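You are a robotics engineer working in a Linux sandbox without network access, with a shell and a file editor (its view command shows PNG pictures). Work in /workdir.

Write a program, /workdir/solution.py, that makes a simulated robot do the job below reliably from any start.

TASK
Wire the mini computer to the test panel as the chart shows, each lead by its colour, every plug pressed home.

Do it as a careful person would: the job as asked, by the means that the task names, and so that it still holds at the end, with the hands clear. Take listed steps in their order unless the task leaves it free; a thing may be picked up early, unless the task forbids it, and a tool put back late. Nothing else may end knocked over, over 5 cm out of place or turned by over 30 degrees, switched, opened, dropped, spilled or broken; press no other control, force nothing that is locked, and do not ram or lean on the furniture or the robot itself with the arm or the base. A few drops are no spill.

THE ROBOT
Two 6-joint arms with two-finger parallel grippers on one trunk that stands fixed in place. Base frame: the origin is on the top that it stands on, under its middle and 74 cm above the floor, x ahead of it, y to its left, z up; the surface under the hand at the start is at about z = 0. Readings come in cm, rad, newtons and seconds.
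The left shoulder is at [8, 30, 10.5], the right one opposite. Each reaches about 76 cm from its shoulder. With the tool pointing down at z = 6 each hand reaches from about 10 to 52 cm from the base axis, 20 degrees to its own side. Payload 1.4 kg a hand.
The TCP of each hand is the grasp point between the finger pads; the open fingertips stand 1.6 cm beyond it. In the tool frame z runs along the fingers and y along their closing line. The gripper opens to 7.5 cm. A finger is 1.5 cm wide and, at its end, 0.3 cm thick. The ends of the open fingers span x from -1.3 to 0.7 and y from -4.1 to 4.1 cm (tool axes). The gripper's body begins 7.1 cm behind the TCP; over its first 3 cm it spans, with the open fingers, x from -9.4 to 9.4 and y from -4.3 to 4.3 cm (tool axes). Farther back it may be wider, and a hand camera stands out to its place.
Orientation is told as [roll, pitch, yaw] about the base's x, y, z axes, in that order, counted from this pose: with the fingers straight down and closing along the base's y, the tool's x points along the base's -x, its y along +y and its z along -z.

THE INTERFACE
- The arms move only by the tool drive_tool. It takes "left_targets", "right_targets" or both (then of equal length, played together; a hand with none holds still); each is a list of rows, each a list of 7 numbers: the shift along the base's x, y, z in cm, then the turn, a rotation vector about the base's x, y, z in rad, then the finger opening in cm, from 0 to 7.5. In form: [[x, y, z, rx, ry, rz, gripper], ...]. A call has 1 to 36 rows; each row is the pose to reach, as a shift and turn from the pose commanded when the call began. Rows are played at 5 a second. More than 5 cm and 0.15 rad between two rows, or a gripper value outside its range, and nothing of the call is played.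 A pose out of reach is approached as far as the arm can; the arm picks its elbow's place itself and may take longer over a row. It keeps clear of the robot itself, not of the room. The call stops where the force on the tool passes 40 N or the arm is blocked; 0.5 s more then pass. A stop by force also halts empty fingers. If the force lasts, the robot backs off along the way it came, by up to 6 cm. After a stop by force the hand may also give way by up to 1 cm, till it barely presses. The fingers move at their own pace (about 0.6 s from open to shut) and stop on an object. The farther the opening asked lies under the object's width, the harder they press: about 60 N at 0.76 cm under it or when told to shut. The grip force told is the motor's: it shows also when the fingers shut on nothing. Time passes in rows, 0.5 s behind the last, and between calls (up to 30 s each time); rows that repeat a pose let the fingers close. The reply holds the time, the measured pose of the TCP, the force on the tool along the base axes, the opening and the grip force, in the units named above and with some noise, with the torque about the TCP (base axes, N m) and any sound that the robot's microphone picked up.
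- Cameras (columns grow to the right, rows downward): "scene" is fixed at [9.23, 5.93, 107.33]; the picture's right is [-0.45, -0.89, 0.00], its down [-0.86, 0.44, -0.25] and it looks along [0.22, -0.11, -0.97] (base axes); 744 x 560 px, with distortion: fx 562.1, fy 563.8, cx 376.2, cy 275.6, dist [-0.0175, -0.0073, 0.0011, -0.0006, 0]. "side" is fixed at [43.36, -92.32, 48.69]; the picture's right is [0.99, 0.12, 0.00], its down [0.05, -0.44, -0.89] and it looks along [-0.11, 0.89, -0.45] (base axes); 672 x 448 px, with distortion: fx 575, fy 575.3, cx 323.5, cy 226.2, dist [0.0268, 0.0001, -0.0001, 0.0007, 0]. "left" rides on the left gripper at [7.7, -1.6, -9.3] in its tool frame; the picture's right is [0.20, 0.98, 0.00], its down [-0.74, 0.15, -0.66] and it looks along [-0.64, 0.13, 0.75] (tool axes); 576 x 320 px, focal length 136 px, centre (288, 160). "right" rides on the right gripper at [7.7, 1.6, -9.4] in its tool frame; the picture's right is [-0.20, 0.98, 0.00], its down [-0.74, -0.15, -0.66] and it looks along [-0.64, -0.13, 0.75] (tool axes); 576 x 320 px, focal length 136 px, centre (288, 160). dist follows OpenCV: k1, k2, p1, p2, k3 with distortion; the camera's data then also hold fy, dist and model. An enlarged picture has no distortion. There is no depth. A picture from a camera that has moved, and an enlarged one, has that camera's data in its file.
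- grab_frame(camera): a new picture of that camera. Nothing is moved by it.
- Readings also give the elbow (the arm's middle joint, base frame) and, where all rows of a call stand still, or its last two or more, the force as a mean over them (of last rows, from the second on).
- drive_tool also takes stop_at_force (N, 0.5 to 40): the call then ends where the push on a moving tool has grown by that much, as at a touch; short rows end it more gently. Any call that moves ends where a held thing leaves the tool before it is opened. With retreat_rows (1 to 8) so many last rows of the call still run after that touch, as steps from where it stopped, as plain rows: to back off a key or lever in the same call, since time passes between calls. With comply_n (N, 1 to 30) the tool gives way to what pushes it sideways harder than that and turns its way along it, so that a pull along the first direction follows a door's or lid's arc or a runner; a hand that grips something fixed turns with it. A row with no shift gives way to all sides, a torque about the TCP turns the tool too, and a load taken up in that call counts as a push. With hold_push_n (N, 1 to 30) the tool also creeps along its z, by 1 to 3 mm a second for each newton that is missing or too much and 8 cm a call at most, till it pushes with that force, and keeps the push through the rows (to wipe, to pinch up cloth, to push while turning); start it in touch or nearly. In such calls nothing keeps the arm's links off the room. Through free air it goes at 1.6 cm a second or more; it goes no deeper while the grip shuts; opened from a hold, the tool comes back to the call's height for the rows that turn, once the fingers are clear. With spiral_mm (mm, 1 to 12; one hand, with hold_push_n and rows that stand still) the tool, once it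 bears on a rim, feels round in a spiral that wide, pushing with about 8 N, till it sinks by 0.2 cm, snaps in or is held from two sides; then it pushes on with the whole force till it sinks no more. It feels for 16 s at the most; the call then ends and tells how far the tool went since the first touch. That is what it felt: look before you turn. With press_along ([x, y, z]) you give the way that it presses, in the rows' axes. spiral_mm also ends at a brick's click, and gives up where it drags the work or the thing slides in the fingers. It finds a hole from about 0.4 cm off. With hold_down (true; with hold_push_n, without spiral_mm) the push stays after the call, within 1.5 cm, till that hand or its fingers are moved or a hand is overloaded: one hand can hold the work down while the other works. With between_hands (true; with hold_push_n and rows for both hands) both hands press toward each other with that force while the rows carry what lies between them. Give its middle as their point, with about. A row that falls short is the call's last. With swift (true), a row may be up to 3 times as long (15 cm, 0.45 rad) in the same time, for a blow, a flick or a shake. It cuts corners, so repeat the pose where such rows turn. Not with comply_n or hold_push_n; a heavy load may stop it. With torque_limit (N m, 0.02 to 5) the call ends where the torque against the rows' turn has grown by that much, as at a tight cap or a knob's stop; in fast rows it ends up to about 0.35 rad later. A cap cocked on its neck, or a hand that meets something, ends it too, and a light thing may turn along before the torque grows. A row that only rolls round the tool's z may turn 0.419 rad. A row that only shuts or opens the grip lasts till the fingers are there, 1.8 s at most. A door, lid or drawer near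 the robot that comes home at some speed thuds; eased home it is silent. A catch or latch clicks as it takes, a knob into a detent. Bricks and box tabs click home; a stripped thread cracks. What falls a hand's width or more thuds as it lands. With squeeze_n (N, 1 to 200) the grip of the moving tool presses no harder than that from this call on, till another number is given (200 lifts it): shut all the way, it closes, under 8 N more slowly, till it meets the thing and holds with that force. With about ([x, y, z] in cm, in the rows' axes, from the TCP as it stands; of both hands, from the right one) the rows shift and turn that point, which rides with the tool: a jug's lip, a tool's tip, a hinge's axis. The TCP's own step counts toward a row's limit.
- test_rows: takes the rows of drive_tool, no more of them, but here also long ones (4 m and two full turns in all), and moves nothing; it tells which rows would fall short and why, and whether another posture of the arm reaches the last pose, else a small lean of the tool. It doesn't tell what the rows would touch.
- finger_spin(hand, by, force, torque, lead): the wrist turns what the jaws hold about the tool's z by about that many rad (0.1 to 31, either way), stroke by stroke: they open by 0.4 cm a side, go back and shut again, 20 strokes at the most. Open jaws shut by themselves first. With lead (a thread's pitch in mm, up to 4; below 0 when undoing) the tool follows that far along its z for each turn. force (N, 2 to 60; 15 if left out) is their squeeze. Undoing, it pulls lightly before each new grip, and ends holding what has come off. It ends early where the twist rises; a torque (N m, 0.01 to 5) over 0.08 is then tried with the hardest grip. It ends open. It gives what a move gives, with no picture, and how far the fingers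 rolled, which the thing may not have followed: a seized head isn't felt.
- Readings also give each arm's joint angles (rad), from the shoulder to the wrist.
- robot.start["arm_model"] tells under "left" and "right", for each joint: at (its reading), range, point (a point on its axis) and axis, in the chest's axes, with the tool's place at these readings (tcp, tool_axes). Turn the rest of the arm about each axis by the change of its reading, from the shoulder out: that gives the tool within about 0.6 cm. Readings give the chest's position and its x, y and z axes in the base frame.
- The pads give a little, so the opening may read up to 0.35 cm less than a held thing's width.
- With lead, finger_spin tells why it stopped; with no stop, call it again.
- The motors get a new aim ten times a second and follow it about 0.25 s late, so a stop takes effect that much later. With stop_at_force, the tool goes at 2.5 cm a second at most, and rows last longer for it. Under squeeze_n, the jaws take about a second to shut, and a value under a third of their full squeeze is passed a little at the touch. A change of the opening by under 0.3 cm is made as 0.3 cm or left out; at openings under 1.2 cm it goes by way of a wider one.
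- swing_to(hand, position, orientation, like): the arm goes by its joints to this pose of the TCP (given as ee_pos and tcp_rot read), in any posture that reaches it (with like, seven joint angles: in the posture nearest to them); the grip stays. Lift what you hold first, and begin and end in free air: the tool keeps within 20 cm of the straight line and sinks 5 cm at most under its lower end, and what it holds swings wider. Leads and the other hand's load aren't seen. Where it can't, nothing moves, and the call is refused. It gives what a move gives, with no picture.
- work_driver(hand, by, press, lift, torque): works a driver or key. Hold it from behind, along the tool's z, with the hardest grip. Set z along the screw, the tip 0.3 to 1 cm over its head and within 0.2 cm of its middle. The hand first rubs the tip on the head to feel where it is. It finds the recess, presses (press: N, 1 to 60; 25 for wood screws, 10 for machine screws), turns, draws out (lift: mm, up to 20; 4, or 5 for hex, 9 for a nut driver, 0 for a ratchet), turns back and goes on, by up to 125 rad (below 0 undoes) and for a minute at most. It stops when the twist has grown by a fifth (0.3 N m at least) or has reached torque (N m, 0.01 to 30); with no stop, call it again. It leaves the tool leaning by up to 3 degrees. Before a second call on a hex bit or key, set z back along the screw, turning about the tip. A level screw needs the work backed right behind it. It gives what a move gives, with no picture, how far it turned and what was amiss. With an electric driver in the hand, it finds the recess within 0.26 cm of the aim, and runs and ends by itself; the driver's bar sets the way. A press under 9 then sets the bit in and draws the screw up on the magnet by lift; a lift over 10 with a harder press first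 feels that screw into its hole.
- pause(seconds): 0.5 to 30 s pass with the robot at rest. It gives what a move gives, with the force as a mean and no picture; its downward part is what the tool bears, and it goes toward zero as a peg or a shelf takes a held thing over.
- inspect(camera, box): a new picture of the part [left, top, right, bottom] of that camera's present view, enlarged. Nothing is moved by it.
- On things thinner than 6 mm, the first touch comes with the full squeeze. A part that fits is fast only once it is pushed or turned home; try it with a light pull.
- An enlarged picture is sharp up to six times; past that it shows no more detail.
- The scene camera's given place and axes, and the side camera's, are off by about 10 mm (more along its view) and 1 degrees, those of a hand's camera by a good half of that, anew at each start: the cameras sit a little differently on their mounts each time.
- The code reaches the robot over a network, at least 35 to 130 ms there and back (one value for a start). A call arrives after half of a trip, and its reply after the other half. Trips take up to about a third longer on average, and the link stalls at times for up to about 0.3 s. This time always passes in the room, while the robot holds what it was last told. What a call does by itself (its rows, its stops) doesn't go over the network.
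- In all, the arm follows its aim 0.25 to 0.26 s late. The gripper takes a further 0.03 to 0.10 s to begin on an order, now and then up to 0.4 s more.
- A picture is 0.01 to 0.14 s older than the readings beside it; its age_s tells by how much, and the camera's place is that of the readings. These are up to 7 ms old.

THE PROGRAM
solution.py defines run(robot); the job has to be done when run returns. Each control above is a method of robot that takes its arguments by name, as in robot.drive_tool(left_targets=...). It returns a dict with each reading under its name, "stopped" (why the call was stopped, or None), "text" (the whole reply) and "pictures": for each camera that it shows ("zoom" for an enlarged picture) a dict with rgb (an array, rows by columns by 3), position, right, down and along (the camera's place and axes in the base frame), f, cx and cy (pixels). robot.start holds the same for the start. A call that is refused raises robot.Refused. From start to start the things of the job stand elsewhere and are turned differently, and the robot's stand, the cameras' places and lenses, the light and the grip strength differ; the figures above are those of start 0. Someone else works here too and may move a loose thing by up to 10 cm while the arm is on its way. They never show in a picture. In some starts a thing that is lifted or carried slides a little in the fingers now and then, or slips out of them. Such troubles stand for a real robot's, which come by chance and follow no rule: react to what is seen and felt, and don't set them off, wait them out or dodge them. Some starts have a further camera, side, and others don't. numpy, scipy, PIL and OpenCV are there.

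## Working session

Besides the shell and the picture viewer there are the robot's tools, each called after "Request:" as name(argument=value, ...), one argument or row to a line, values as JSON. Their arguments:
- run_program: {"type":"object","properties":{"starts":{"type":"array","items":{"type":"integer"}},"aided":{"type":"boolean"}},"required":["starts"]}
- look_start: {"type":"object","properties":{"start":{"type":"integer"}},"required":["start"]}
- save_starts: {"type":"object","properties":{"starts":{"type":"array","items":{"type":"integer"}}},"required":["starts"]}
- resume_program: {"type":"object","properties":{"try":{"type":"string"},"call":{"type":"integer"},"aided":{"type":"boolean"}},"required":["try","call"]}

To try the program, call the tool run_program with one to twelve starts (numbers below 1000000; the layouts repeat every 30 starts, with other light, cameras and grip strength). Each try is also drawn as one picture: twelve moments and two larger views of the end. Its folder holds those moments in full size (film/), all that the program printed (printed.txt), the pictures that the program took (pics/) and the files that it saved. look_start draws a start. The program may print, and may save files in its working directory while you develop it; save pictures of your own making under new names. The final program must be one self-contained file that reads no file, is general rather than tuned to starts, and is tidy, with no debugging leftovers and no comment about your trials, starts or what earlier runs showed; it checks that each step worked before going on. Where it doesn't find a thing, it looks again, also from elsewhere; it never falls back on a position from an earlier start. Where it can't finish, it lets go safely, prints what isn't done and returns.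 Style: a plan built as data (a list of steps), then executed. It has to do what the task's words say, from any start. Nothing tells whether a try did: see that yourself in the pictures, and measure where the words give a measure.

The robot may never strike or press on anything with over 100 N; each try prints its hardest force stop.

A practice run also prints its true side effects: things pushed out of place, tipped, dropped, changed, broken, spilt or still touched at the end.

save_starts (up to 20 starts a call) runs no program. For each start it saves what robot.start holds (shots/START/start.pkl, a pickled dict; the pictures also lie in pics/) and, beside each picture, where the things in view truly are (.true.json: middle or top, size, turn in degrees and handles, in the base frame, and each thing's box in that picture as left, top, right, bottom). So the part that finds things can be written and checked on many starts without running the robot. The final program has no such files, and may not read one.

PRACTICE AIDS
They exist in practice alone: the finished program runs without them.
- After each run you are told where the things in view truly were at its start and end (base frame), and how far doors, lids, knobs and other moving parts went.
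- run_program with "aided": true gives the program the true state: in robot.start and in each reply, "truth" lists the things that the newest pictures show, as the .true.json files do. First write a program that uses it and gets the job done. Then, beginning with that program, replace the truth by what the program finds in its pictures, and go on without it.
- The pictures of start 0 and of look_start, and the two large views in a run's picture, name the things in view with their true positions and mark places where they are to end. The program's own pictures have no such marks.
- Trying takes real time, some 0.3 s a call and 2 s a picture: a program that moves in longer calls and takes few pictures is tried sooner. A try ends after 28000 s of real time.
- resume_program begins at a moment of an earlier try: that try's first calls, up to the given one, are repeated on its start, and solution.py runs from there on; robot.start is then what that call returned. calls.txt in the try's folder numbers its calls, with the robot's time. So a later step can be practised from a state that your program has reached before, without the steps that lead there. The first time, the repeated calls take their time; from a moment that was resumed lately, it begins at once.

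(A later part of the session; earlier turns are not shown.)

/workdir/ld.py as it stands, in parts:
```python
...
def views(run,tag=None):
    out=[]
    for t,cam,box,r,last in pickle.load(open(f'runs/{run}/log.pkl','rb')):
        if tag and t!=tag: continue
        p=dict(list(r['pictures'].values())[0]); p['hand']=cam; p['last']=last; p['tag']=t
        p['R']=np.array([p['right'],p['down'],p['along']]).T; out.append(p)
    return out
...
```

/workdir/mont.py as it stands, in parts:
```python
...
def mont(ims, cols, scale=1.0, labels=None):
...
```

```bash
cd /workdir; cat ld.py mont.py reach.py fmodel.py pmodel.py pmodel2.py dbundle.py; python3 -c "
import pickle
for h in ('left','right'):
    S=pickle.load(open(f'face_{h}.pkl','rb'))[0]; print(S)
print(pickle.load(open('fing.pkl','rb')).__class__)
s=pickle.load(open('shots/0/start.pkl','rb')); print(s.keys()); print(s['arm_model']['left']); print(s['text'][:1500])
"; cat shots/0/pics/*scene.true.json | head -c 2500
```

```text
import pickle,numpy as np,cv2,glob
from dev import *
from mont import mont
def views(run,tag=None):
    out=[]
    for t,cam,box,r,last in pickle.load(open(f'runs/{run}/log.pkl','rb')):
        if tag and t!=tag: continue
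        p=dict(list(r['pictures'].values())[0]); p['hand']=cam; p['last']=last; p['tag']=t
        p['R']=np.array([p['right'],p['down'],p['along']]).T; out.append(p)
    return out
def rect(p,O,U,V,ur,vr,res,R=None,t=None):
    R=p['R'] if R is None else R; t=p['position'] if t is None else t
    K=np.array([[p['f'],0,p['cx']-.5],[0,p.get('fy',p['f']),p['cy']-.5],[0,0,1]])
    U=np.array(U,float);V=np.array(V,float)
    H=K@R.T@np.c_[U*res,V*res,np.array(O)+U*ur[0]+V*vr[0]-t]
    return cv2.warpPerspective(p['rgb'][...,::-1].copy(),H,(int((ur[1]-ur[0])/res),int((vr[1]-vr[0])/res)),flags=cv2.INTER_LINEAR|cv2.WARP_INVERSE_MAP)
import sys, cv2, numpy as np
def mont(ims, cols, scale=1.0, labels=None):
    ims=[cv2.imread(i) if isinstance(i,str) else i for i in ims]
    h=max(i.shape[0] for i in ims); w=max(i.shape[1] for i in ims)
    rows=(len(ims)+cols-1)//cols
    out=np.zeros((rows*h,cols*w,3),np.uint8)
    for k,i in enumerate(ims):
        if i.ndim==2: i=cv2.cvtColor(i,cv2.COLOR_GRAY2BGR)
        i=np.ascontiguousarray(i)
        if labels: cv2.putText(i,str(labels[k]),(3,14),0,0.5,(0,0,255),2)
        out[k//cols*h:k//cols*h+i.shape[0],k%cols*w:k%cols*w+i.shape[1]]=i
    if scale!=1: out=cv2.resize(out,None,fx=scale,fy=scale,interpolation=cv2.INTER_AREA if scale<1 else cv2.INTER_CUBIC)
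    return out
if __name__=='__main__':
    cv2.imwrite(sys.argv[1],mont(sys.argv[4:],int(sys.argv[2]),float(sys.argv[3])))
from ld import *; import json
st=pickle.load(open('shots/0/start.pkl','rb')); K={h:Kin(st,h) for h in('left','right')}
def feas(h,P,yaw,pit):
    R=rpy(0,-pit,yaw); p=np.array([P[0],P[1],0.1])-R@[.6,0,1.6]
    w=p-R[:,2]*16.5; az=np.arctan2(w[1]-(30 if h=='left' else -30),w[0]-6); q=K[h].at.copy(); q[0]=az*K[h].ax[0,2]; q[5]=0
    q,e=K[h].ik(p,R,q); m=np.minimum(q-K[h].lim[:,0],K[h].lim[:,1]-q)
    return e<.05 and m.min()>.06,q
def plugs(s):
    th={}
    for f in glob.glob(f'shots/{s}/pics/*.true.json'):
        for t in json.load(open(f))['things']:
            if 'plug' in t['name']: th[(t['name'].split()[0],'left' if t['centre'][1]>0 else 'right')]=t
    return th
if __name__=='__main__':
    for h,sg in(('left',1),):
      for name,yaw,pit in (('p25 y90',90,25),('p25 y70',70,25),('p25 y45',45,25),('p0 y90',90,0),('rev p0',-90,0)):
        print(name)
        for y in range(50,5,-4): print('%3d'%y,''.join('#' if feas(h,(x,y*sg),np.radians(yaw*sg),np.radians(pit))[0] else ('o' if feas('right',(x,y),np.radians(yaw),np.radians(pit))[0] else '.') for x in range(10,46,2)))
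    for off in (0,15,25):
        n={'left':0,'right':0}
        for s in range(30):
            for (c,h),t in plugs(s).items():
                yaw=(t['yaw']+90+180)%360-180; yaw-=np.sign(yaw)*off
                n[h]+=feas(h,t['centre'],np.radians(yaw),np.radians(25))[0]
        print(off,n)
from ld import *; from vis import *
from scipy.optimize import least_squares
np.set_printoptions(precision=3,suppress=True,linewidth=200)
LV=np.array([[1.6,-.55,.6,0,.29],[-1.1,-2.7,.61,.1,.77],[-3.7,-5,.61,.2,1.85],[-5.3,-8,.65,.25,2.5]])
def tool(v): return frame(*pose(v['last'],v['hand']))
data=[];M=[]
for run in ('008_start0','008_start2','009_start3','009_start4','009_start5'):
    for h in ('left','right'):
        vs=[v for v in views(run) if v['hand']==h and v['tag'][:4]=='fing']
        M.append(inv(View(vs[0]).T)@tool(vs[0]))
        for v in vs: V=View(v); V.like=dark_like(V); data.append((V,len(M)-1,v['last'][h+'_finger_gap']))
X=np.zeros((len(M),6)); L=LV.copy()
for m in range(len(M)):
    best=[]
    for dx in np.arange(-1.2,1.21,.3):
      for dy in np.arange(-1.2,1.21,.3):
       for dz in (-.7,0,.7):
        sc=0
        for V,mm,g in data:
            if mm!=m or V.f<400: continue
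            T=frame([dx,dy,dz])@M[m]; o=outline(V,finger_parts(L,g),T,12); sc+=np.mean(V.sample(V.like,(o[4]-o[5]*9)[None])-V.sample(V.like,(o[4]+o[5]*9)[None]))
        best.append((sc,dx,dy,dz))
    X[m,:3]=max(best)[1:]
for reach in (14,10,6,4,3,2,2):
    obs=[]
    for V,m,g in data:
        parts=finger_parts(L,g); o=outline(V,parts,twist(X[m])@M[m],6); Q,ok=find_edges(V,V.like,o[4],o[5],max(2,reach*V.f/800))
        ok&=points_of(parts,*o[:4])[:,2]>-3.6; obs.append(([a[ok] for a in o],Q[ok]))
    def res(p):
        l=p[:20].reshape(4,5); x=p[20:].reshape(-1,6); out=[]; pri=np.r_[((l-LV)/np.array([[.002,.1,.002,.05,.05]]+[[.2]*5,[.002,.2,.1,.2,.2]]+[[.002]+[.2]*4])).ravel(),(x/[.5,.5,.5,.004,.004,.004]).ravel()]
        for (V,m,g),(o,Q) in zip(data,obs): out.append(((V.project(apply(twist(x[m])@M[m],points_of(finger_parts(l,g),*o[:4])))-Q)*o[5]).sum(1)/1.0)
        r=np.concatenate(out); return np.r_[r*(1+(r/1.)**2)**-.3,pri]
    sol=least_squares(res,np.r_[L.ravel(),X.ravel()],max_nfev=6); L=sol.x[:20].reshape(4,5); X=sol.x[20:].reshape(-1,6); print(np.median(abs(sol.fun)),len(sol.fun))
print(L.round(2).tolist());print(X)
ims=[]
for (V,m,g),(o,Q) in list(zip(data,obs))[10:]:
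    im=V.rgb[...,::-1].astype(np.uint8).copy()
    for p in outline(V,finger_parts(L,g),twist(X[m])@M[m],3)[4]: im[int(round(p[1])),int(round(p[0]))]=(0,0,255)
    ims.append(im)
cv2.imwrite('v/a.png',mont([ims[i] for i in (2,4,10,17,27,45)],3))
pickle.dump((L,X,M),open('fing.pkl','wb'))
from ld import *; from vis import *; from reach import plugs
from scipy.optimize import least_squares
np.set_printoptions(precision=3,suppress=True,linewidth=200)
LF,XF,MF=pickle.load(open('fing.pkl','rb'))
D={'black':[3,1.2,1.2,.2,.9,.55,.55,1.2,.42,.28],'green':[3,2,1.1,.2,.9,1.4,.45,1.2,.42,.28],'white':[2.9,1.6,1.,.2,1.2,1.2,.45,1.2,.42,.28],'yellow':[3,1.4,1.2,.2,1.2,1.16,.8,1.2,.42,.28]}; D['red']=D['white']
TH=plugs(0); items={c:[] for c in D}
side=views('006_start0'); 
for v in views('010_start0')+[dict(v,tag=v['tag'].split()[0]) for v in side if 'side' in v['tag']]+[dict(v,tag='white') for v in side[5:7]]:
    c=v['tag']; h=v['hand']; V=View(v); m=0 if h=='left' else 1
    mask_fingers(V,twist(XF[m])@MF[m],LF,v['last'][h+'_finger_gap']); V.likes=likeness(V,c); t=TH[(c,h)]
    parts=plug_parts(D[c],c=='black'); W=frame(t['centre'],Rz(np.radians(t['yaw']+90)))@frame([1.5,0,0]); T0=twist(XF[m])@inv(V.T)@W
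    def score(T):
        o=outline(V,parts,T,8,[[2],[0],[0]]); k=o[0]!=1
        return np.sum(V.sample(V.likes[0],(o[4]-o[5]*6)[k][None])-V.sample(V.likes[0],(o[4]+o[5]*6)[k][None])) if k.any() else 0
    T=max((T0@frame([a,b,0]) for a in np.arange(-1.8,1.9,.2) for b in np.arange(-1.8,1.9,.2)),key=score)
    items[c].append([V,T,T.copy()])
items['white']+=[i+['red'] for i in items.pop('red')]; ims=[]
for c,its in items.items():
    d=np.array(D[c],float)
    for reach in (12,10,8,6,4,3,2,2,2):
        parts=plug_parts(d,c=='black'); obs=[]
        for it in its:
            o,Q,ok=plug_edges(it[0],it[0].likes,parts,it[1],reach); obs.append(([a[ok] for a in o],Q[ok]))
        def res(p):
            pa=plug_parts(p[:10],c=='black'); out=[]; pri=[(p[:10]-D[c])/np.array([.1,.001,.05,.05,.1,.05,.05,.1,.05,.05])*(1 if reach<8 else 20)]
            for k,(it,(o,Q)) in enumerate(zip(its,obs)):
                T=it[1]@twist(p[10+6*k:][:6]); out.append(((it[0].project(apply(T,points_of(pa,*o[:4])))-Q)*o[5]).sum(1)/.7); pri.append(untwist(inv(it[2])@T)/[2,2,2,.03,.03,.1])
            r=np.concatenate(out); return np.r_[r*(1+(r/1.5)**2)**-.35,np.concatenate(pri)]
        sol=least_squares(res,np.r_[d,np.zeros(6*len(its))],max_nfev=10); d=sol.x[:10]
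        for k,it in enumerate(its): it[1]=it[1]@twist(sol.x[10+6*k:][:6])
    print(c,d,np.median(abs(sol.fun))*.7,'total',d[0]+d[4]+d[7])
    for it in its[:4]:
        V=it[0]; W=V.T@it[1]; print('   ',W[:3,3],np.degrees(Rotation.from_matrix(W[:3,:3]).as_euler('xyz')).round(1))
        im=V.rgb[...,::-1].astype(np.uint8).copy(); o,Q,ok=plug_edges(V,V.likes,plug_parts(d,c=='black'),it[1],2,2)
        for p in o[4]: im[int(round(p[1])),int(round(p[0]))]=(255,0,255)
        cx,cy=np.clip(o[4].mean(0).astype(int),[120,90],[456,230]); ims.append(im[cy-90:cy+90,cx-120:cx+120])
cv2.imwrite('v/a.png',mont(ims,4,1.6))
from ld import *; from vis import *; from reach import plugs
from scipy.optimize import least_squares
np.set_printoptions(precision=3,suppress=True,linewidth=200)
LF,XF,MF=pickle.load(open('fing.pkl','rb'))
D={'black':[3.1,1.2,1.2,.2,.9,.55,.55,1.1,.42,.26],'green':[3.1,2,1.1,.2,.9,1.4,.45,1.1,.42,.26],'white':[3.1,1.6,1.,.2,1.1,1.2,.45,1.1,.42,.26],'yellow':[3.1,1.4,1.2,.2,1.2,1.16,.8,1.1,.42,.26]}; D['red']=D['white']
TH=plugs(0); items={c:[] for c in D}
side=views('006_start0'); 
for v in views('010_start0')+[dict(v,tag=v['tag'].split()[0]) for v in side if 'side' in v['tag']]+[dict(v,tag='white') for v in side[5:7]]:
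    c=v['tag']; h=v['hand']; V=View(v); m=0 if h=='left' else 1
    mask_fingers(V,twist(XF[m])@MF[m],LF,v['last'][h+'_finger_gap']); V.likes=likeness(V,c); t=TH[(c,h)]
    parts=plug_parts(D[c],c=='black'); W=frame(t['centre'],Rz(np.radians(t['yaw']+90)))@frame([1.5,0,0]); T0=twist(XF[m])@inv(V.T)@W
    def score(T):
        o=outline(V,parts,T,8,[[2],[0],[0]]); k=o[0]!=1
        return np.sum(V.sample(V.likes[0],(o[4]-o[5]*6)[k][None])-V.sample(V.likes[0],(o[4]+o[5]*6)[k][None])) if k.any() else 0
    T=max((T0@frame([a,b,0]) for a in np.arange(-1.8,1.9,.2) for b in np.arange(-1.8,1.9,.2)),key=score)
    items[c].append([V,T,T.copy()])
items['white']+=[i+['red'] for i in items.pop('red')]; ims=[]

for c,its in items.items():
  d=np.array(D[c],float)
  if c=='black': its.pop(1)
  for gam,reaches in ((1,(12,10,8,6,4,3,2)),(.5,(2,2)),(1,(2,2)),(2.2,(2,2))):
    GAMMA[0]=gam
    for reach in reaches:
        parts=plug_parts(d,c=='black'); obs=[]
        for it in its:
            o,Q,ok=plug_edges(it[0],it[0].likes,parts,it[1],reach); obs.append(([a[ok] for a in o],Q[ok]))
        def res(p):
            pa=plug_parts(p[:10],c=='black'); out=[]; pri=[(p[:10]-D[c])/np.array([.001,.001,.001,.05,.1,.05,.05,.1,.05,.05])*(1 if reach<8 else 20),p[-1:]/(1 if reach<4 else .01)]
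            for k,(it,(o,Q)) in enumerate(zip(its,obs)):
                T=it[1]@twist(p[10+6*k:][:6]); out.append((((it[0].project(apply(T,points_of(pa,*o[:4])))-Q)*o[5]).sum(1)+p[-1])/.7); pri.append(untwist(inv(it[2])@T)/[2,2,2,.03,.03,.1])
            r=np.concatenate(out); return np.r_[r*(1+(r/1.5)**2)**-.35,np.concatenate(pri)]
        sol=least_squares(res,np.r_[d,np.zeros(6*len(its)),0],max_nfev=10); d=sol.x[:10]
        for k,it in enumerate(its): it[1]=it[1]@twist(sol.x[10+6*k:][:6])
    if len(reaches)==2: print(c,gam,d[3:].round(2),'res %.3f bias %.2f'%(np.median(abs(sol.fun))*.7,sol.x[-1]),np.round([(it[0].T@it[1])[2,3] for it in its],2))
from dmodel import *
from scipy.optimize import least_squares
import copy,sys
ims=[]
for h in SPEC:
    S=copy.deepcopy(SPEC[h]); F=Face(S); items=[]
    for run in ('008_start0','008_start2'):
        V=[View(v) for v in views(run,'dev') if v['hand']==h]
        sc,T=F.coarse(V[0],frame([40,16,4.5] if h=='left' else [40,-29,4.5])); W=V[0].T@fitface(F,V[0],T)[0]
        if run=='008_start0': V+=[View(v) for v in views('007_start0','dev') if v['hand']==h]
        for v in V:
            best=None
            for dz in (0,-.5,.5):
              for dy in (0,-.5,.5):
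                o=fitface(F,v,inv(v.T)@W@frame([0,dy,dz]))
                if o and (best is None or len(o[1][0])>len(best[1][0])): best=o
            if best and len(best[1][0])>=8: items.append([v,best[0],run])
    print(h,len(items)); n=len(S['labels'])
    for rnd in range(3):
        obs=[]
        for it in items:
            it[1],o,r=fitface(F,it[0],it[1]); obs.append(o)
        def res(p):
            rise=p[0]; W=p[1:1+3*n].reshape(n,3); Fr=p[1+3*n:1+5*n].reshape(n,2); out=[]
            for k,((v,T,_),(X,Y,I,P,Q,N,I2)) in enumerate(zip(items,obs)):
                Tx=T@twist(p[1+5*n+6*k:][:6]); w=np.array([i[1] for i in I]); X=X.copy(); P=P.copy()
                cen=-(F.us+np.array([l[2] for l in S['labels']]))[w]
                X[:,1]=cen+(X[:,1]-cen)*(1+W[w,0])-W[w,1]; X[:,2]+=rise-W[w,2]
                for j,(kk,ax,sg,a) in enumerate(I2): P[j,1+ax]+=sg*Fr[kk,ax]/2 if kk>=0 else -p[-1]
                pxcm=v.f/T[2,3]
                out+=[(v.project(apply(Tx,X))-Y).ravel()/(.01*pxcm),((v.project(apply(Tx,P))-Q)*N).sum(1)/(.015*pxcm)]
            out.append(np.r_[W[:,2].sum()*1000,Fr[:,1]*(1000 if h=='left' else 1)]); return np.concatenate(out)
        sol=least_squares(res,np.zeros(1+5*n+6*len(items)+1),loss='cauchy',f_scale=1.5,max_nfev=12); p=sol.x
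        S['rise']+=p[0]; S['bottom']+=p[-1]; W=p[1:1+3*n].reshape(n,3); Fr=p[1+3*n:1+5*n].reshape(n,2)
        for k in range(n):
            l=S['labels'][k]; l[1]*=1+W[k,0]; l[2]+=W[k,1]; l[3]+=W[k,2]; S['frames'][k]=list(np.array(S['frames'][k])+Fr[k])
        for k,it in enumerate(items): it[1]=it[1]@twist(p[1+5*n+6*k:][:6])
        F=Face(S); print(np.median(abs(sol.fun)),S['rise'],S['bottom'])
    print([[l[0]]+[round(float(x),3) for x in l[1:]] for l in S['labels']]); print(np.array(S['frames']).ravel())
    for v,T,run in items[::3]: print(run,v.T[:3,3].round(1),untwist(v.T@T))
    pickle.dump((S,[(T,run,v.T) for v,T,run in items]),open(f'face_{h}.pkl','wb'))
    st=[]
    for v,T,_ in items:
        im,hid=F.flat(v,T); im[hid>.5]=np.nan; st.append(im)
    im=np.nan_to_num(np.nanmedian(st,0))[...,::-1].astype(np.uint8).copy(); ims.append(im.copy())
    cv2.drawContours(im,cv2.findContours((F.ink>.5).astype(np.uint8),cv2.RETR_LIST,1)[0],-1,(0,0,255))
    for p in F.edge_points()[0]: im[int(round((-p[2]-F.v0)/RES)),int(round((-p[1]-F.u0)/RES))]=(0,255,0)
    ims.append(im)
cv2.imwrite('v/a.png',mont(ims,1,1.4))
{'pitch': 4, 'half': 10.6, 'top': 3.3, 'bottom': np.float64(2.1602778163133065), 'rise': np.float64(1.8789755057471638), 'bold': True, 'sign': 1, 'frame_tint': (0, 0.5, 0.5), 'foot_tint': (-1, 0, 0), 'labels': [['POWER', np.float64(0.5872312367153504), np.float64(0.004232251449314464), np.float64(-0.0034144749247497696)], ['VIDEO', np.float64(0.7149628612841835), np.float64(-0.02583075331269083), np.float64(-0.004933343671941206)], ['USB A', np.float64(0.723220586195926), np.float64(0.006127878746745913), np.float64(0.0005913466579086698)], ['USB B', np.float64(0.7098465162225941), np.float64(-0.0021359481847611325), np.float64(-0.0013849134104754754)], ['LAN',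 np.float64(0.9059727382712713), np.float64(-0.011212759101397416), np.float64(0.009141385289258033)]], 'frames': [[np.float64(1.027860705613923), np.float64(1.0001414256283603)], [np.float64(1.8871036462989896), np.float64(0.8998913243305526)], [np.float64(1.6889160320241559), np.float64(0.9000396188958582)], [np.float64(1.6880131269975904), np.float64(0.8998143049035592)], [np.float64(1.647411899633358), np.float64(1.26012248388327)]]}
{'pitch': 4, 'half': 12.6, 'top': 3.3, 'bottom': np.float64(2.128852839328606), 'rise': np.float64(1.9200534051272011), 'bold': False, 'sign': -1, 'frame_tint': (-1, 0, 0), 'foot_tint': (0, 0.5, 0.5), 'labels': [['SUPPLY', np.float64(0.571623566100277), np.float64(-0.01481995638006123), np.float64(0.014742280178959781)], ['SCREEN', np.float64(0.531308819025363), np.float64(-0.027579826690334677), np.float64(0.004613609474821707)], ['KEYS', np.float64(0.8377758169491505), np.float64(0.023947543260027078), np.float64(-0.002904987489864944)], ['DISK', np.float64(0.8816731511099836), np.float64(0.002081656405901165), np.float64(-0.008306292077830563)], ['TEST NET', np.float64(0.46132487388766297), np.float64(-0.007582145405433128), np.float64(-0.002915832829770931)], ['SHOP NET', np.float64(0.43302605783252185), np.float64(-0.011682452294199898), np.float64(-0.0052287772732663995)]], 'frames': [[np.float64(0.9915093622769708), np.float64(1.0015538921575882)], [np.float64(1.8563817136318173), np.float64(0.9045440543550772)], [np.float64(1.6575701271300565), np.float64(0.9057692961453578)], [np.float64(1.6613364702955287), np.float64(0.910734782717371)], [np.float64(1.6066062848415417), np.float64(1.2577681223039339)], [np.float64(1.5887556269090175), np.float64(1.226720028766152)]]}
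<class 'tuple'>
dict_keys(['stopped', 'text', 't', 'left_ee_pos', 'left_tcp_rot', 'left_force', 'left_torque', 'left_finger_gap', 'left_gripper_force', 'left_joint angles', 'left_elbow', 'right_ee_pos', 'right_tcp_rot', 'right_force', 'right_torque', 'right_finger_gap', 'right_gripper_force', 'right_joint angles', 'right_elbow', 'chest position', 'chest axes', 'pictures', 'arm_model'])
{'at': [0.0103, 0.4393, 0.0, 1.33308, 1.38195, 1.5584, 0.01292], 'range': [[-2.58309, 3.01942], [-1.53589, 2.05949], [0.0, 0.0], [0.03491, 3.05433], [-1.53589, 1.53589], [0.03491, 3.10669], [-2.05949, 2.05949]], 'point': [[6.0, 30.0, -4.09], [8.0, 29.98, 0.0], [8.0, 29.98, 0.0], [19.23, 29.86, 23.9], [44.43, 29.6, 24.87], [48.29, 29.57, 17.42], [44.29, 29.57, 13.94]], 'axis': [[0.0, 0.0, -1.0], [0.0102, 0.9999, 0.0], [0.0, 0.0, 0.0], [0.0102, 0.9999, 0.0], [0.0102, 0.9999, 0.0], [0.9999, -0.0102, -0.0127], [0.0128, 0.0122, 0.9998]], 'slides': [False, False, False, False, False, False, False], 'tcp': [39.72, 29.39, 0.9], 'tool_axes': [[-0.9999, -0.0027, 0.0128], [-0.0029, 0.9999, -0.0122], [-0.0128, -0.0122, -0.9998]]}
t: 0.0
left_ee_pos: [39.74, 29.38, 11.4]
left_tcp_rot: [-0.012, 0.012, 0.004]
left_force: [-0.1, 0.2, 0.4]
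left_torque: [-0.05, -0.03, 0.0]
left_finger_gap: 7.51
left_gripper_force: 0.1
left_joint angles: [0.01, 0.44, 0.0, 1.333, 1.382, 1.559, 0.012]
left_elbow: [19.19, 29.9, 34.38]
right_ee_pos: [20.52, -51.77, 12.19]
right_tcp_rot: [0.002, 0.014, -0.012]
right_force: [-0.1, -0.1, -0.8]
right_torque: [0.05, 0.04, 0.03]
right_finger_gap: 7.51
right_gripper_force: 0.1
right_joint angles: [-0.852, 0.073, 0.0, 1.765, 1.314, 1.581, -0.838]
right_elbow: [8.6, -32.9, 36.79]
chest position: [0.01, 0.01, 10.51]
chest axes: [[1.0, 0.0, 0.0], [0.0, 1.0, 0.0], [0.0, 0.0, 1.0]]
{"time_s": 0.0, "things": [{"name": "black test lead", "centre": [31.4, -11.6, 0.3], "corners": [[35.3, -41.0, 0.6], [35.3, -41.0, 0.6], [27.5, 17.7, 0.6], [27.5, 17.7, 0.6]], "top_z": 0.7, "box": [266, 193, 512, 359]}, {"name": "black lead plug", "centre": [27.5, 20.1, 0.6], "size": [1.2, 1.2, 5.1], "yaw": 0.0, "tilt": 90, "foot_top_z": [0.0, 1.2], "box": [241, 357, 267, 372]}, {"name": "black lead plug", "centre": [35.6, -43.4, 0.6], "size": [1.2, 1.2, 5.1], "yaw": -173.0, "tilt": 90, "foot_top_z": [0.0, 1.2], "box": [511, 180, 531, 195]}, {"name": "green test lead", "centre": [29.7, -3.6, 0.3], "corners": [[26.8, -33.2, 0.6], [33.6, 26.0, 0.6], [33.6, 26.0, 0.6], [26.8, -33.2, 0.6]], "top_z": 0.6, "box": [213, 244, 500, 350]}, {"name": "green lead plug", "centre": [33.8, 28.4, 0.6], "size": [2.0, 1.1, 5.1], "yaw": -5.0, "tilt": 90, "foot_top_z": [0.0, 1.1], "box": [187, 347, 214, 363]}, {"name": "green lead plug", "centre": [26.5, -35.6, 0.6], "size": [2.0, 1.1, 5.1], "yaw": 174.0, "tilt": 90, "foot_top_z": [0.0, 1.1], "box": [499, 233, 524, 248]}, {"name": "red test lead", "centre": [16.7, -7.5, 0.2], "corners": [[18.8, -37.4, 0.5], [18.8, -37.4, 0.5], [14.6, 22.3, 0.5], [14.6, 22.3, 0.5]], "top_z": 0.5, "box":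 [272, 270, 538, 433]}, {"name": "red lead plug", "centre": [14.5, 24.8, 0.5], "size": [1.6, 1.0, 5.3], "yaw": 4.0, "tilt": 90, "foot_top_z": [0.0, 1.0], "box": [246, 431, 274, 451]}, {"name": "red lead plug", "centre": [19.0, -39.9, 0.5], "size": [1.6, 1.0, 5.3], "yaw": -176.0, "tilt": 90, "foot_top_z": [0.0, 1.0], "box": [537, 255, 561, 272]}, {"name": "white test lead", "centre": [33.6, -1.3, 0.3], "corners": [[37.6, -30.8, 0.5], [37.6, -30.8, 0.5], [29.4, 28.2, 0.5], [29.4, 28.2, 0.5]], "top_z": 0.6, "box": [211, 205, 463, 376]}, {"name": "white lead plug", "centre": [29.3, 30.7, 0.5], "size": [1.6, 1.0, 5.3], "yaw": 3.0, "tilt": 90, "foot_top_z": [0.0, 1.0], "box": [185, 373, 212, 392]}, {"name": "white lead plug", "centre": [37.9, -33.3, 0.5], "size": [1.6, 1.0, 5.3], "yaw": -172.0, "tilt": 90, "foot_top_z": [0.0, 1.0], "box": [462, 189, 484, 207]}, {"name": "yellow test lead", "centre": [22.2, -9.9, 0.3], "corners": [[22.7, -39.8, 0.6], [22.7, -39.8, 0.6], [21.7, 20.0, 0.6], [21.7, 20.0, 0.6]], "top_z": 0.7, "box": [268, 247, 539, 393]}, {"name": "yellow lead plug", "centre": [21.7, 22.6, 0.6], "size": [1.4, 1.2, 5.4], "yaw": 1.0, "tilt": 90, "foot_top_z": [0.0, 1.2], "box": [241, 390, 269, 408]}, {"name": "yellow lead plug", "centre": [22
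```

View /workdir/start0/pics/000_scene.png

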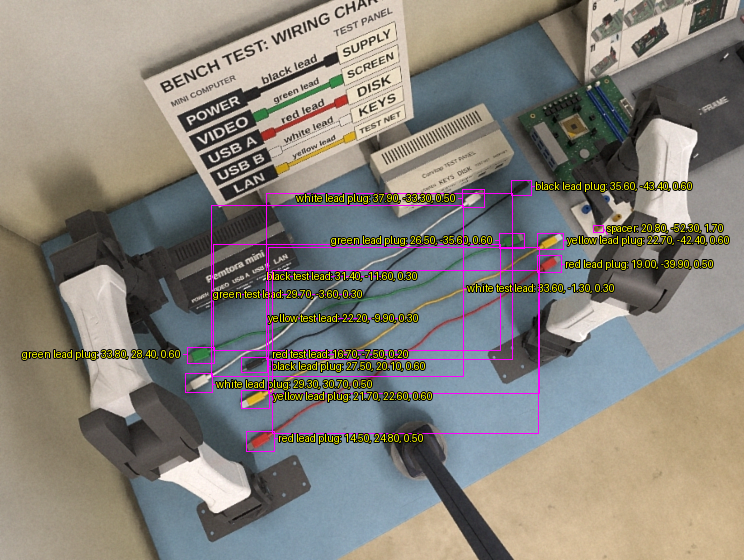

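View /workdir/start0/pics/000_side.png

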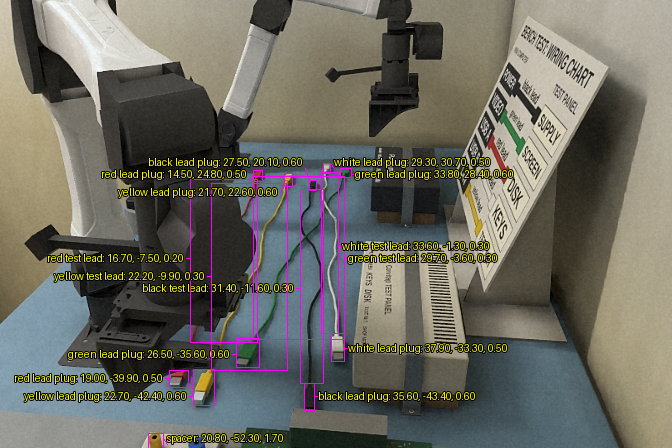

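```bash
cd /workdir; python3 -c "
from ld import *
np.set_printoptions(precision=2,suppress=True,linewidth=200)
ims=[]
for run in ('009_start3','008_start2'):
  for v in views(run):
    h=v['hand']
    if h=='left' : print(run,v['tag'],v['last'][h+'_ee_pos'],v['last'][h+'_tcp_rot'],v['last'][h+'_finger_gap'],round(v['f']))
V=[v for v in views('009_start3') if v['hand']=='left']
ims=[v['rgb'][...,::-1].copy() for v in V[:4]]+[cv2.imread('shots/3/pics/000_left.png'),cv2.imread('shots/3/pics/000_right.png')]
cv2.imwrite('v/a.png',mont(ims,2))
"
```

```text
009_start3 other [26.24, 10.36, 8.65] [-0.012, -0.478, -1.472] 7.5 298
009_start3 other [26.46, 11.73, 8.87] [0.01, -0.496, -1.501] 7.5 297
009_start3 fing [23.74, 20.26, 9.85] [-0.011, 0.285, -1.306] 7.5 362
009_start3 fing6 [23.74, 20.26, 9.85] [-0.011, 0.285, -1.306] 7.5 543
009_start3 fing [23.73, 20.22, 9.87] [-0.007, 0.286, -1.302] 4.99 362
009_start3 fing6 [23.73, 20.22, 9.87] [-0.007, 0.286, -1.302] 4.99 543
009_start3 fing [23.74, 20.22, 9.83] [-0.009, 0.288, -1.302] 2.99 362
009_start3 fing6 [23.74, 20.22, 9.83] [-0.009, 0.288, -1.302] 2.99 814
009_start3 fing [23.77, 20.19, 9.86] [-0.009, 0.29, -1.302] 1.5 362
009_start3 fing6 [23.77, 20.19, 9.86] [-0.009, 0.29, -1.302] 1.5 814
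008_start2 fing [25.89, 16.96, 10.49] [-0.004, 0.236, -0.984] 7.5 271
008_start2 fing [25.92, 17.0, 10.45] [0.0, 0.239, -0.986] 4.0 271
008_start2 fing6 [25.92, 17.0, 10.45] [0.0, 0.239, -0.986] 4.0 814
008_start2 fing [26.0, 17.0, 10.42] [-0.002, 0.236, -0.993] 1.5 271
008_start2 fing6 [26.0, 17.0, 10.42] [-0.002, 0.236, -0.993] 1.5 814
008_start2 dev [34.86, 16.76, 10.75] [0.005, -0.277, -0.018] 7.5 406
008_start2 dev [36.95, 21.07, 9.18] [0.01, -0.298, 0.002] 7.5 407
008_start2 dev [36.95, 21.07, 9.18] [0.01, -0.298, 0.002] 7.5 678
008_start2 dev [36.95, 21.07, 9.18] [0.01, -0.298, 0.002] 7.5 678
008_start2 dev [36.8, 13.01, 9.03] [-0.007, -0.304, -0.007] 7.5 406
008_start2 dev [36.8, 13.01, 9.03] [-0.007, -0.304, -0.007] 7.5 678
008_start2 dev [36.8, 13.01, 9.03] [-0.007, -0.304, -0.007] 7.5 678
008_start2 dev [33.02, 23.94, 12.03] [0.009, -0.438, -0.396] 7.5 406
008_start2 dev [32.79, 10.09, 11.98] [-0.009, -0.443, 0.398] 7.5 406
```

View /workdir/v/a.png

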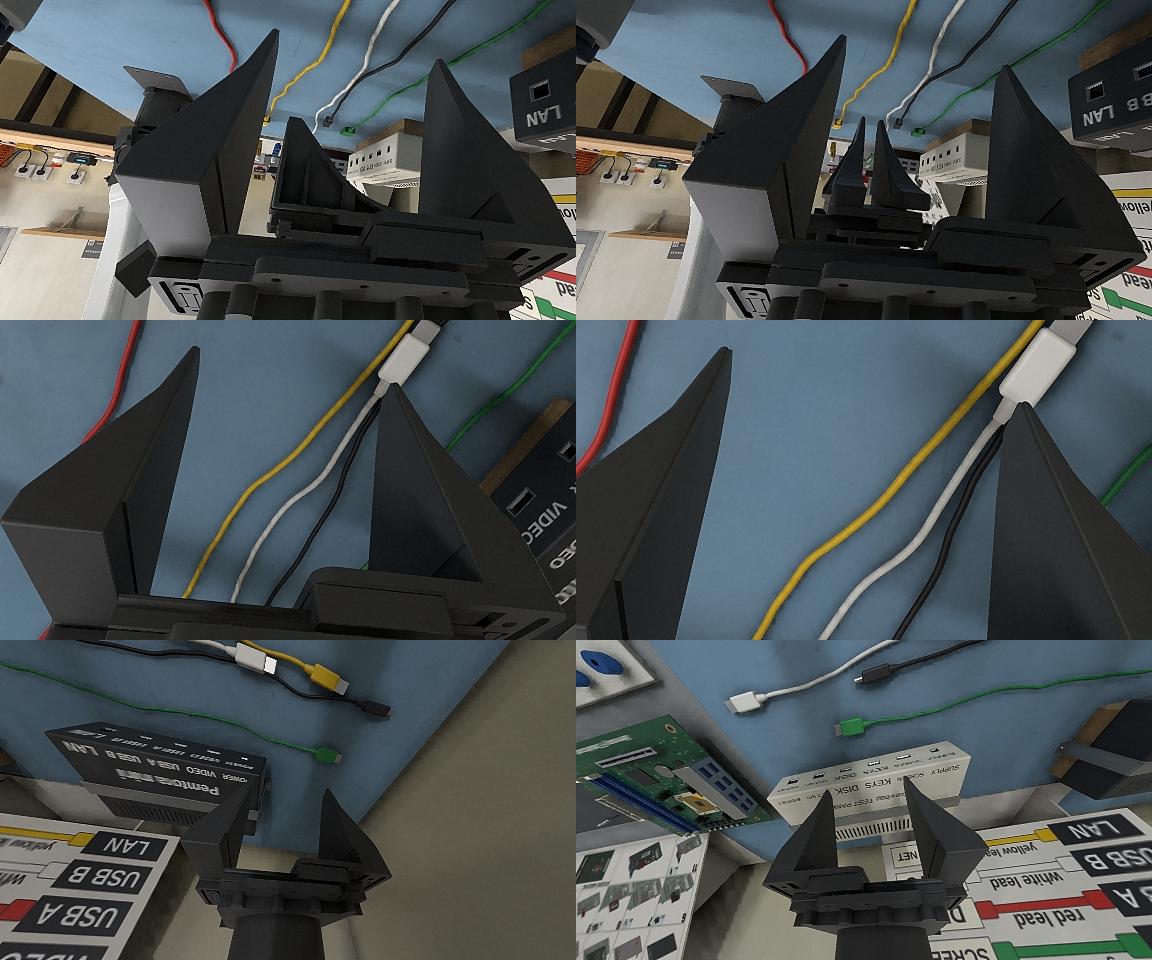

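```bash
mkdir -p /workdir/src; cd /workdir/src; cat > a_geometry.py <<'EOF'
"""Wires the mini computer to the test panel, guided by the two hand cameras.

Lengths are in cm and angles in rad; a pose is a 4 x 4 matrix. The arms' readings are too rough for a
socket, so a plug, its socket and the fingers are always measured against each other in one camera.
"""
import cv2
import numpy as np
from scipy.spatial.transform import Rotation


# ---------------------------------------------------------------- geometry

def turn(vector):
    return Rotation.from_rotvec(vector).as_matrix()


def frame(place=(0, 0, 0), axes=None):
    pose = np.eye(4)
    pose[:3, 3] = place
    if axes is not None:
        pose[:3, :3] = axes
    return pose


def inverse(pose):
    return frame(-pose[:3, :3].T @ pose[:3, 3], pose[:3, :3].T)


def apply(pose, points):
    return np.asarray(points) @ pose[:3, :3].T + pose[:3, 3]


def twist(six):
    return frame(six[:3], turn(six[3:6]))


def untwist(pose):
    return np.r_[pose[:3, 3], Rotation.from_matrix(pose[:3, :3]).as_rotvec()]


def difference(goal, pose):
    """Shift and turn, in the outer axes, that take pose to goal."""
    return np.r_[goal[:3, 3] - pose[:3, 3], Rotation.from_matrix(goal[:3, :3] @ pose[:3, :3].T).as_rotvec()]


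def unit(vectors):
    return vectors / np.maximum(np.linalg.norm(vectors, axis=-1, keepdims=True), 1e-9)


def squared_up(columns):
    u, _, v = np.linalg.svd(np.array(columns, float).T)
    return u @ v


def level(place, yaw):
    return frame(place, turn([0, 0, yaw]))


def heading(pose):
    return np.arctan2(pose[1, 0], pose[0, 0])


def tool_axes(roll, pitch, yaw):
    return Rotation.from_euler('xyz', [roll, pitch, yaw]).as_matrix() @ np.diag([-1., 1, -1])


def solve(residual, prior, rounds=6):
    """Robust least squares round zero; prior holds each unknown's expected size."""
    prior = np.asarray(prior, float)
    x = np.zeros(len(prior))
    for i in range(rounds):
        r = residual(x)
        slope = np.stack([(residual(x + step) - r) / 1e-4 for step in np.eye(len(x)) * 1e-4], 1)
        weight = 1 / (1 + (r / (6 if i < 2 else 2)) ** 2)
        normal = slope.T @ (slope * weight[:, None]) + np.diag(prior ** -2)
        x = x - np.linalg.solve(normal, slope.T @ (weight * r) + x / prior ** 2)
    return x, residual(x), np.linalg.inv(normal)


def peak(before, top, after):
    """Where a parabola through three neighbours has its top, from the middle one."""
    return np.clip(.5 * (before - after) / (before - 2 * top + after - 1e-9), -1, 1)
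EOF
cat > b_view.py <<'EOF'


# ---------------------------------------------------------------- pictures and silhouettes

class View:
    """A picture, its camera's pose and the pixels that the fingers hide."""

    def __init__(self, rgb, focal, centre, pose, mat=None):
        self.rgb = np.asarray(rgb, np.float32)
        self.focal, self.centre, self.pose, self.mat = focal, np.asarray(centre, float), pose, mat
        self.height, self.width = self.rgb.shape[:2]
        self.hidden = np.zeros((self.height, self.width), np.float32)
        self.matrix = np.array([[focal, 0, centre[0]], [0, focal, centre[1]], [0, 0, 1]])

    def project(self, points):
        return self.focal * points[..., :2] / np.maximum(points[..., 2:], .1) + self.centre

    def clear(self, pixels):
        within = ((pixels > 3) & (pixels < [self.width - 4, self.height - 4])).all(1)
        return within & (sample(self.hidden, pixels[None])[0] < .5)

    def warp(self, homography, size):
        flags = cv2.INTER_LINEAR | cv2.WARP_INVERSE_MAP
        return (cv2.warpPerspective(self.rgb, homography, size, flags=flags, borderMode=cv2.BORDER_REPLICATE),
                cv2.warpPerspective(self.hidden, homography, size, flags=flags, borderValue=1))

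    def overhead(self, low, high, z, cell):
        """The same sight as a camera at this place would have that looks straight down on x, y = low..high."""
        place = self.pose[:3, 3]
        axes = np.diag([1., -1, -1])
        size = np.ceil((np.array(high) - low) / cell).astype(int)
        top = View(np.zeros((size[1], size[0], 3)), (place[2] - z) / cell,
                   [(place[0] - low[0]) / cell, (high[1] - place[1]) / cell], frame(place, axes), self.mat)
        homography = self.matrix @ self.pose[:3, :3].T @ axes @ np.linalg.inv(top.matrix)
        top.rgb, top.hidden = self.warp(homography, tuple(size))
        columns, rows = np.meshgrid(np.arange(size[0]), np.arange(size[1]))
        top.hidden[homography[2, 0] * columns + homography[2, 1] * rows + homography[2, 2] <= 0] = 1
        return top

    def hide(self, parts, margin):
        mask = np.zeros((self.height, self.width), np.uint8)
        for points in parts:
            cv2.fillConvexPoly(mask, np.round(hull(self, points)[1]).astype(np.int32), 1)
        self.hidden = np.maximum(self.hidden, cv2.dilate(mask, np.ones((2 * margin + 1,) * 2, np.uint8)))


def sample(image, pixels):
    pixels = np.asarray(pixels, np.float32)
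    return cv2.remap(image, pixels[..., 0], pixels[..., 1], cv2.INTER_LINEAR, borderMode=cv2.BORDER_REPLICATE)


def hull(view, points):
    pixels = view.project(points)
    corners = cv2.convexHull(pixels.astype(np.float32), returnPoints=False, clockwise=False)[:, 0]
    return corners, pixels[corners]


def inside(polygon, pixels, margin):
    along = unit(np.roll(polygon, -1, 0) - polygon)
    offset = pixels[:, None] - polygon[None]
    return (offset[..., 0] * along[:, 1] - offset[..., 1] * along[:, 0]).max(1) < margin


def outline(view, parts, pose, step, covers=None):
    """Visible points along the silhouette of convex parts: part, point on it, pixel, outward normal."""
    hulls = [hull(view, apply(pose, points)) for points in parts]
    found = []
    for i, (corners, polygon) in enumerate(hulls):
        edges = np.roll(polygon, -1, 0) - polygon
        lengths = np.linalg.norm(edges, axis=1)
        run = np.r_[0, np.cumsum(lengths)]
        stations = np.arange(min(step, run[-1]) / 2, min(run[-1], 6000), step)
        edge = np.searchsorted(run, stations, side='right') - 1
        share = (stations - run[edge]) / lengths[edge]
        pixels = polygon[edge] + edges[edge] * share[:, None]
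        normals = unit(edges[edge]) @ np.array([[0, -1], [1, 0]])
        first, second = corners[edge], np.roll(corners, -1)[edge]
        depth = apply(pose, parts[i])[:, 2]
        share = (share * depth[first] / (share * depth[first] + (1 - share) * depth[second]))[:, None]
        points = parts[i][first] * (1 - share) + parts[i][second] * share
        seen = view.clear(pixels)
        for j, (_, other) in enumerate(hulls):
            if j != i and (covers is None or j in covers[i]):
                seen &= ~inside(other, pixels + normals * 2.1, .9)
        found.append((np.full(seen.sum(), i), points[seen], pixels[seen], normals[seen]))
    return [np.concatenate(column) for column in zip(*found)]


def find_edges(view, like, pixels, normals, reach):
    """Moves each pixel along its normal to the edge where the likeness falls off; tells which found one."""
    if not len(pixels):
        return pixels, np.zeros(0, bool)
    steps = np.arange(-reach - 4, reach + 4.1, .5)
    beside = np.array([-1.5, 0, 1.5])[:, None] * (normals[:, ::-1] * [1, -1])[:, None, None]
    grid = (pixels[:, None, None] + steps[:, None, None] * normals[:, None, None] + beside).reshape(len(pixels), -1, 2)
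    colour = sample(view.rgb, grid).reshape(len(pixels), -1, 3, 3).mean(2)
    colour /= 2 * np.sqrt(colour.mean((1, 2), keepdims=True) + 3)
    own = sample(like, grid).reshape(len(pixels), -1, 3).mean(2)
    slope = np.linalg.norm(colour[:, 10:-6] + colour[:, 9:-7] - colour[:, 6:-10] - colour[:, 7:-9], axis=2)
    fall = (own[:, :-16] + own[:, 2:-14] + own[:, 4:-12] - own[:, 16:] - own[:, 14:-2] - own[:, 12:-4]) / 3
    steps, i = steps[8:-8], np.arange(len(pixels))
    rough = (np.sqrt(slope) * np.clip(fall, 0, None) * np.exp(-.5 * (steps / reach) ** 2)).argmax(1)
    j = (slope * (np.abs(np.arange(len(steps)) - rough[:, None]) <= 3)).argmax(1)
    found = (j > 0) & (j < len(steps) - 1) & (fall[i, j] > .2) & (slope[i, j] > .5)
    j = np.clip(j, 1, len(steps) - 2)
    offset = steps[j] + .5 * peak(slope[i, j - 1], slope[i, j], slope[i, j + 1])
    return pixels + normals * offset[:, None], found


def contrast(like, pixels, normals, span):
    if not len(pixels):
        return np.zeros(0)
    return (sample(like, (pixels - normals * span)[None]) - sample(like, (pixels + normals * span)[None]))[0]


# ---------------------------------------------------------------- the fingers

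# Sections through a finger in tool axes: z, front x, back x, inner y, outer y.
FINGER = [(1.6, -.61, .6, -.01, .29), (-1.06, -2.94, .59, .07, .77), (-3.7, -5.29, .61, .26, 1.86),
          (-5.3, -8., .65, .25, 2.5)]
PALM = np.array([[x, y, z] for x in (-9.4, 1.) for y in (-6.5, 6.5) for z in (-5.2, -9.)])
HEEL = np.array([.6, 0, 1.6])


def finger_parts(gap):
    parts = []
    for side in (1, -1):
        sections = [np.array([[front, inner, z], [back, inner, z], [back, outer, z], [front, (inner + outer) / 2, z]])
                    for z, front, back, inner, outer in FINGER]
        sections = [(points + [0, gap / 2, 0]) * [1, side, 1] for points in sections]
        parts += [np.r_[lower, upper] for lower, upper in zip(sections, sections[1:])]
    return parts


def mat_colour(view):
    pixels = cv2.GaussianBlur(view.rgb, (0, 0), .8)[::4, ::4].reshape(-1, 3) + 6
    blueness = (pixels[:, 2] - pixels[:, 0]) / pixels.sum(1)
    return np.median(pixels[blueness > np.percentile(blueness, 70)], 0)


def fit_fingers(shots, tool):
    """The tool's pose in its camera, from (view, finger gap) pairs over the mat, and the share of edges that agree."""
    likes = [np.clip(1.4 - 1.4 * cv2.GaussianBlur(view.rgb, (0, 0), .8)[..., 2] / view.mat[2], 0, 1)
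             for view, _ in shots]

    def edges(pose, step):
        for (view, gap), like in zip(shots, likes):
            _, points, pixels, normals = outline(view, finger_parts(gap), pose, step)
            low = points[:, 2] > -3.6
            yield view, like, points[low], pixels[low], normals[low]

    rough = list(edges(tool, 12))
    offsets = [(x, y, z) for x in np.arange(-1.8, 1.9, .2) for y in np.arange(-1.8, 1.9, .2) for z in (-1.2, -.6, 0, .6, 1.2)]
    x = np.zeros(6)
    x[:3] = max(offsets, key=lambda offset: sum(
        contrast(like, view.project(apply(tool, points) + offset), normals, view.focal / 80).mean()
        for view, like, points, _, normals in rough))
    for reach in (16, 10, 6, 4, 3, 2, 2):
        sights, total = [], 0
        for view, like, points, pixels, normals in edges(twist(x) @ tool, 6):
            seen, found = find_edges(view, like, pixels, normals, max(2, reach * view.focal / 800))
            sights.append((view, points[found], seen[found], normals[found]))
            total += len(found)
        x, misfit, _ = solve(lambda x: np.concatenate([
            ((view.project(apply(twist(x) @ tool, points)) - seen) * normals).sum(1)
            for view, points, seen, normals in sights]), [.6, .6, .6, .004, .004, .004])
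    return twist(x) @ tool, (np.abs(misfit) < 1).sum() / max(total, 1)
EOF
cat > c_plug.py <<'EOF'


# ---------------------------------------------------------------- the plugs

BODY_LENGTH, BOOT_LENGTH = 3.1, 1.1


def disc(x, radius):
    angles = np.arange(32) * np.pi / 16
    return np.c_[np.full(32, x), radius * np.cos(angles), radius * np.sin(angles)]


class Plug:
    """A plug's shape. Its frame lies in the front of the body, x towards the tip and z up."""

    def __init__(self, colour, width, height, tip, round_tip=False):
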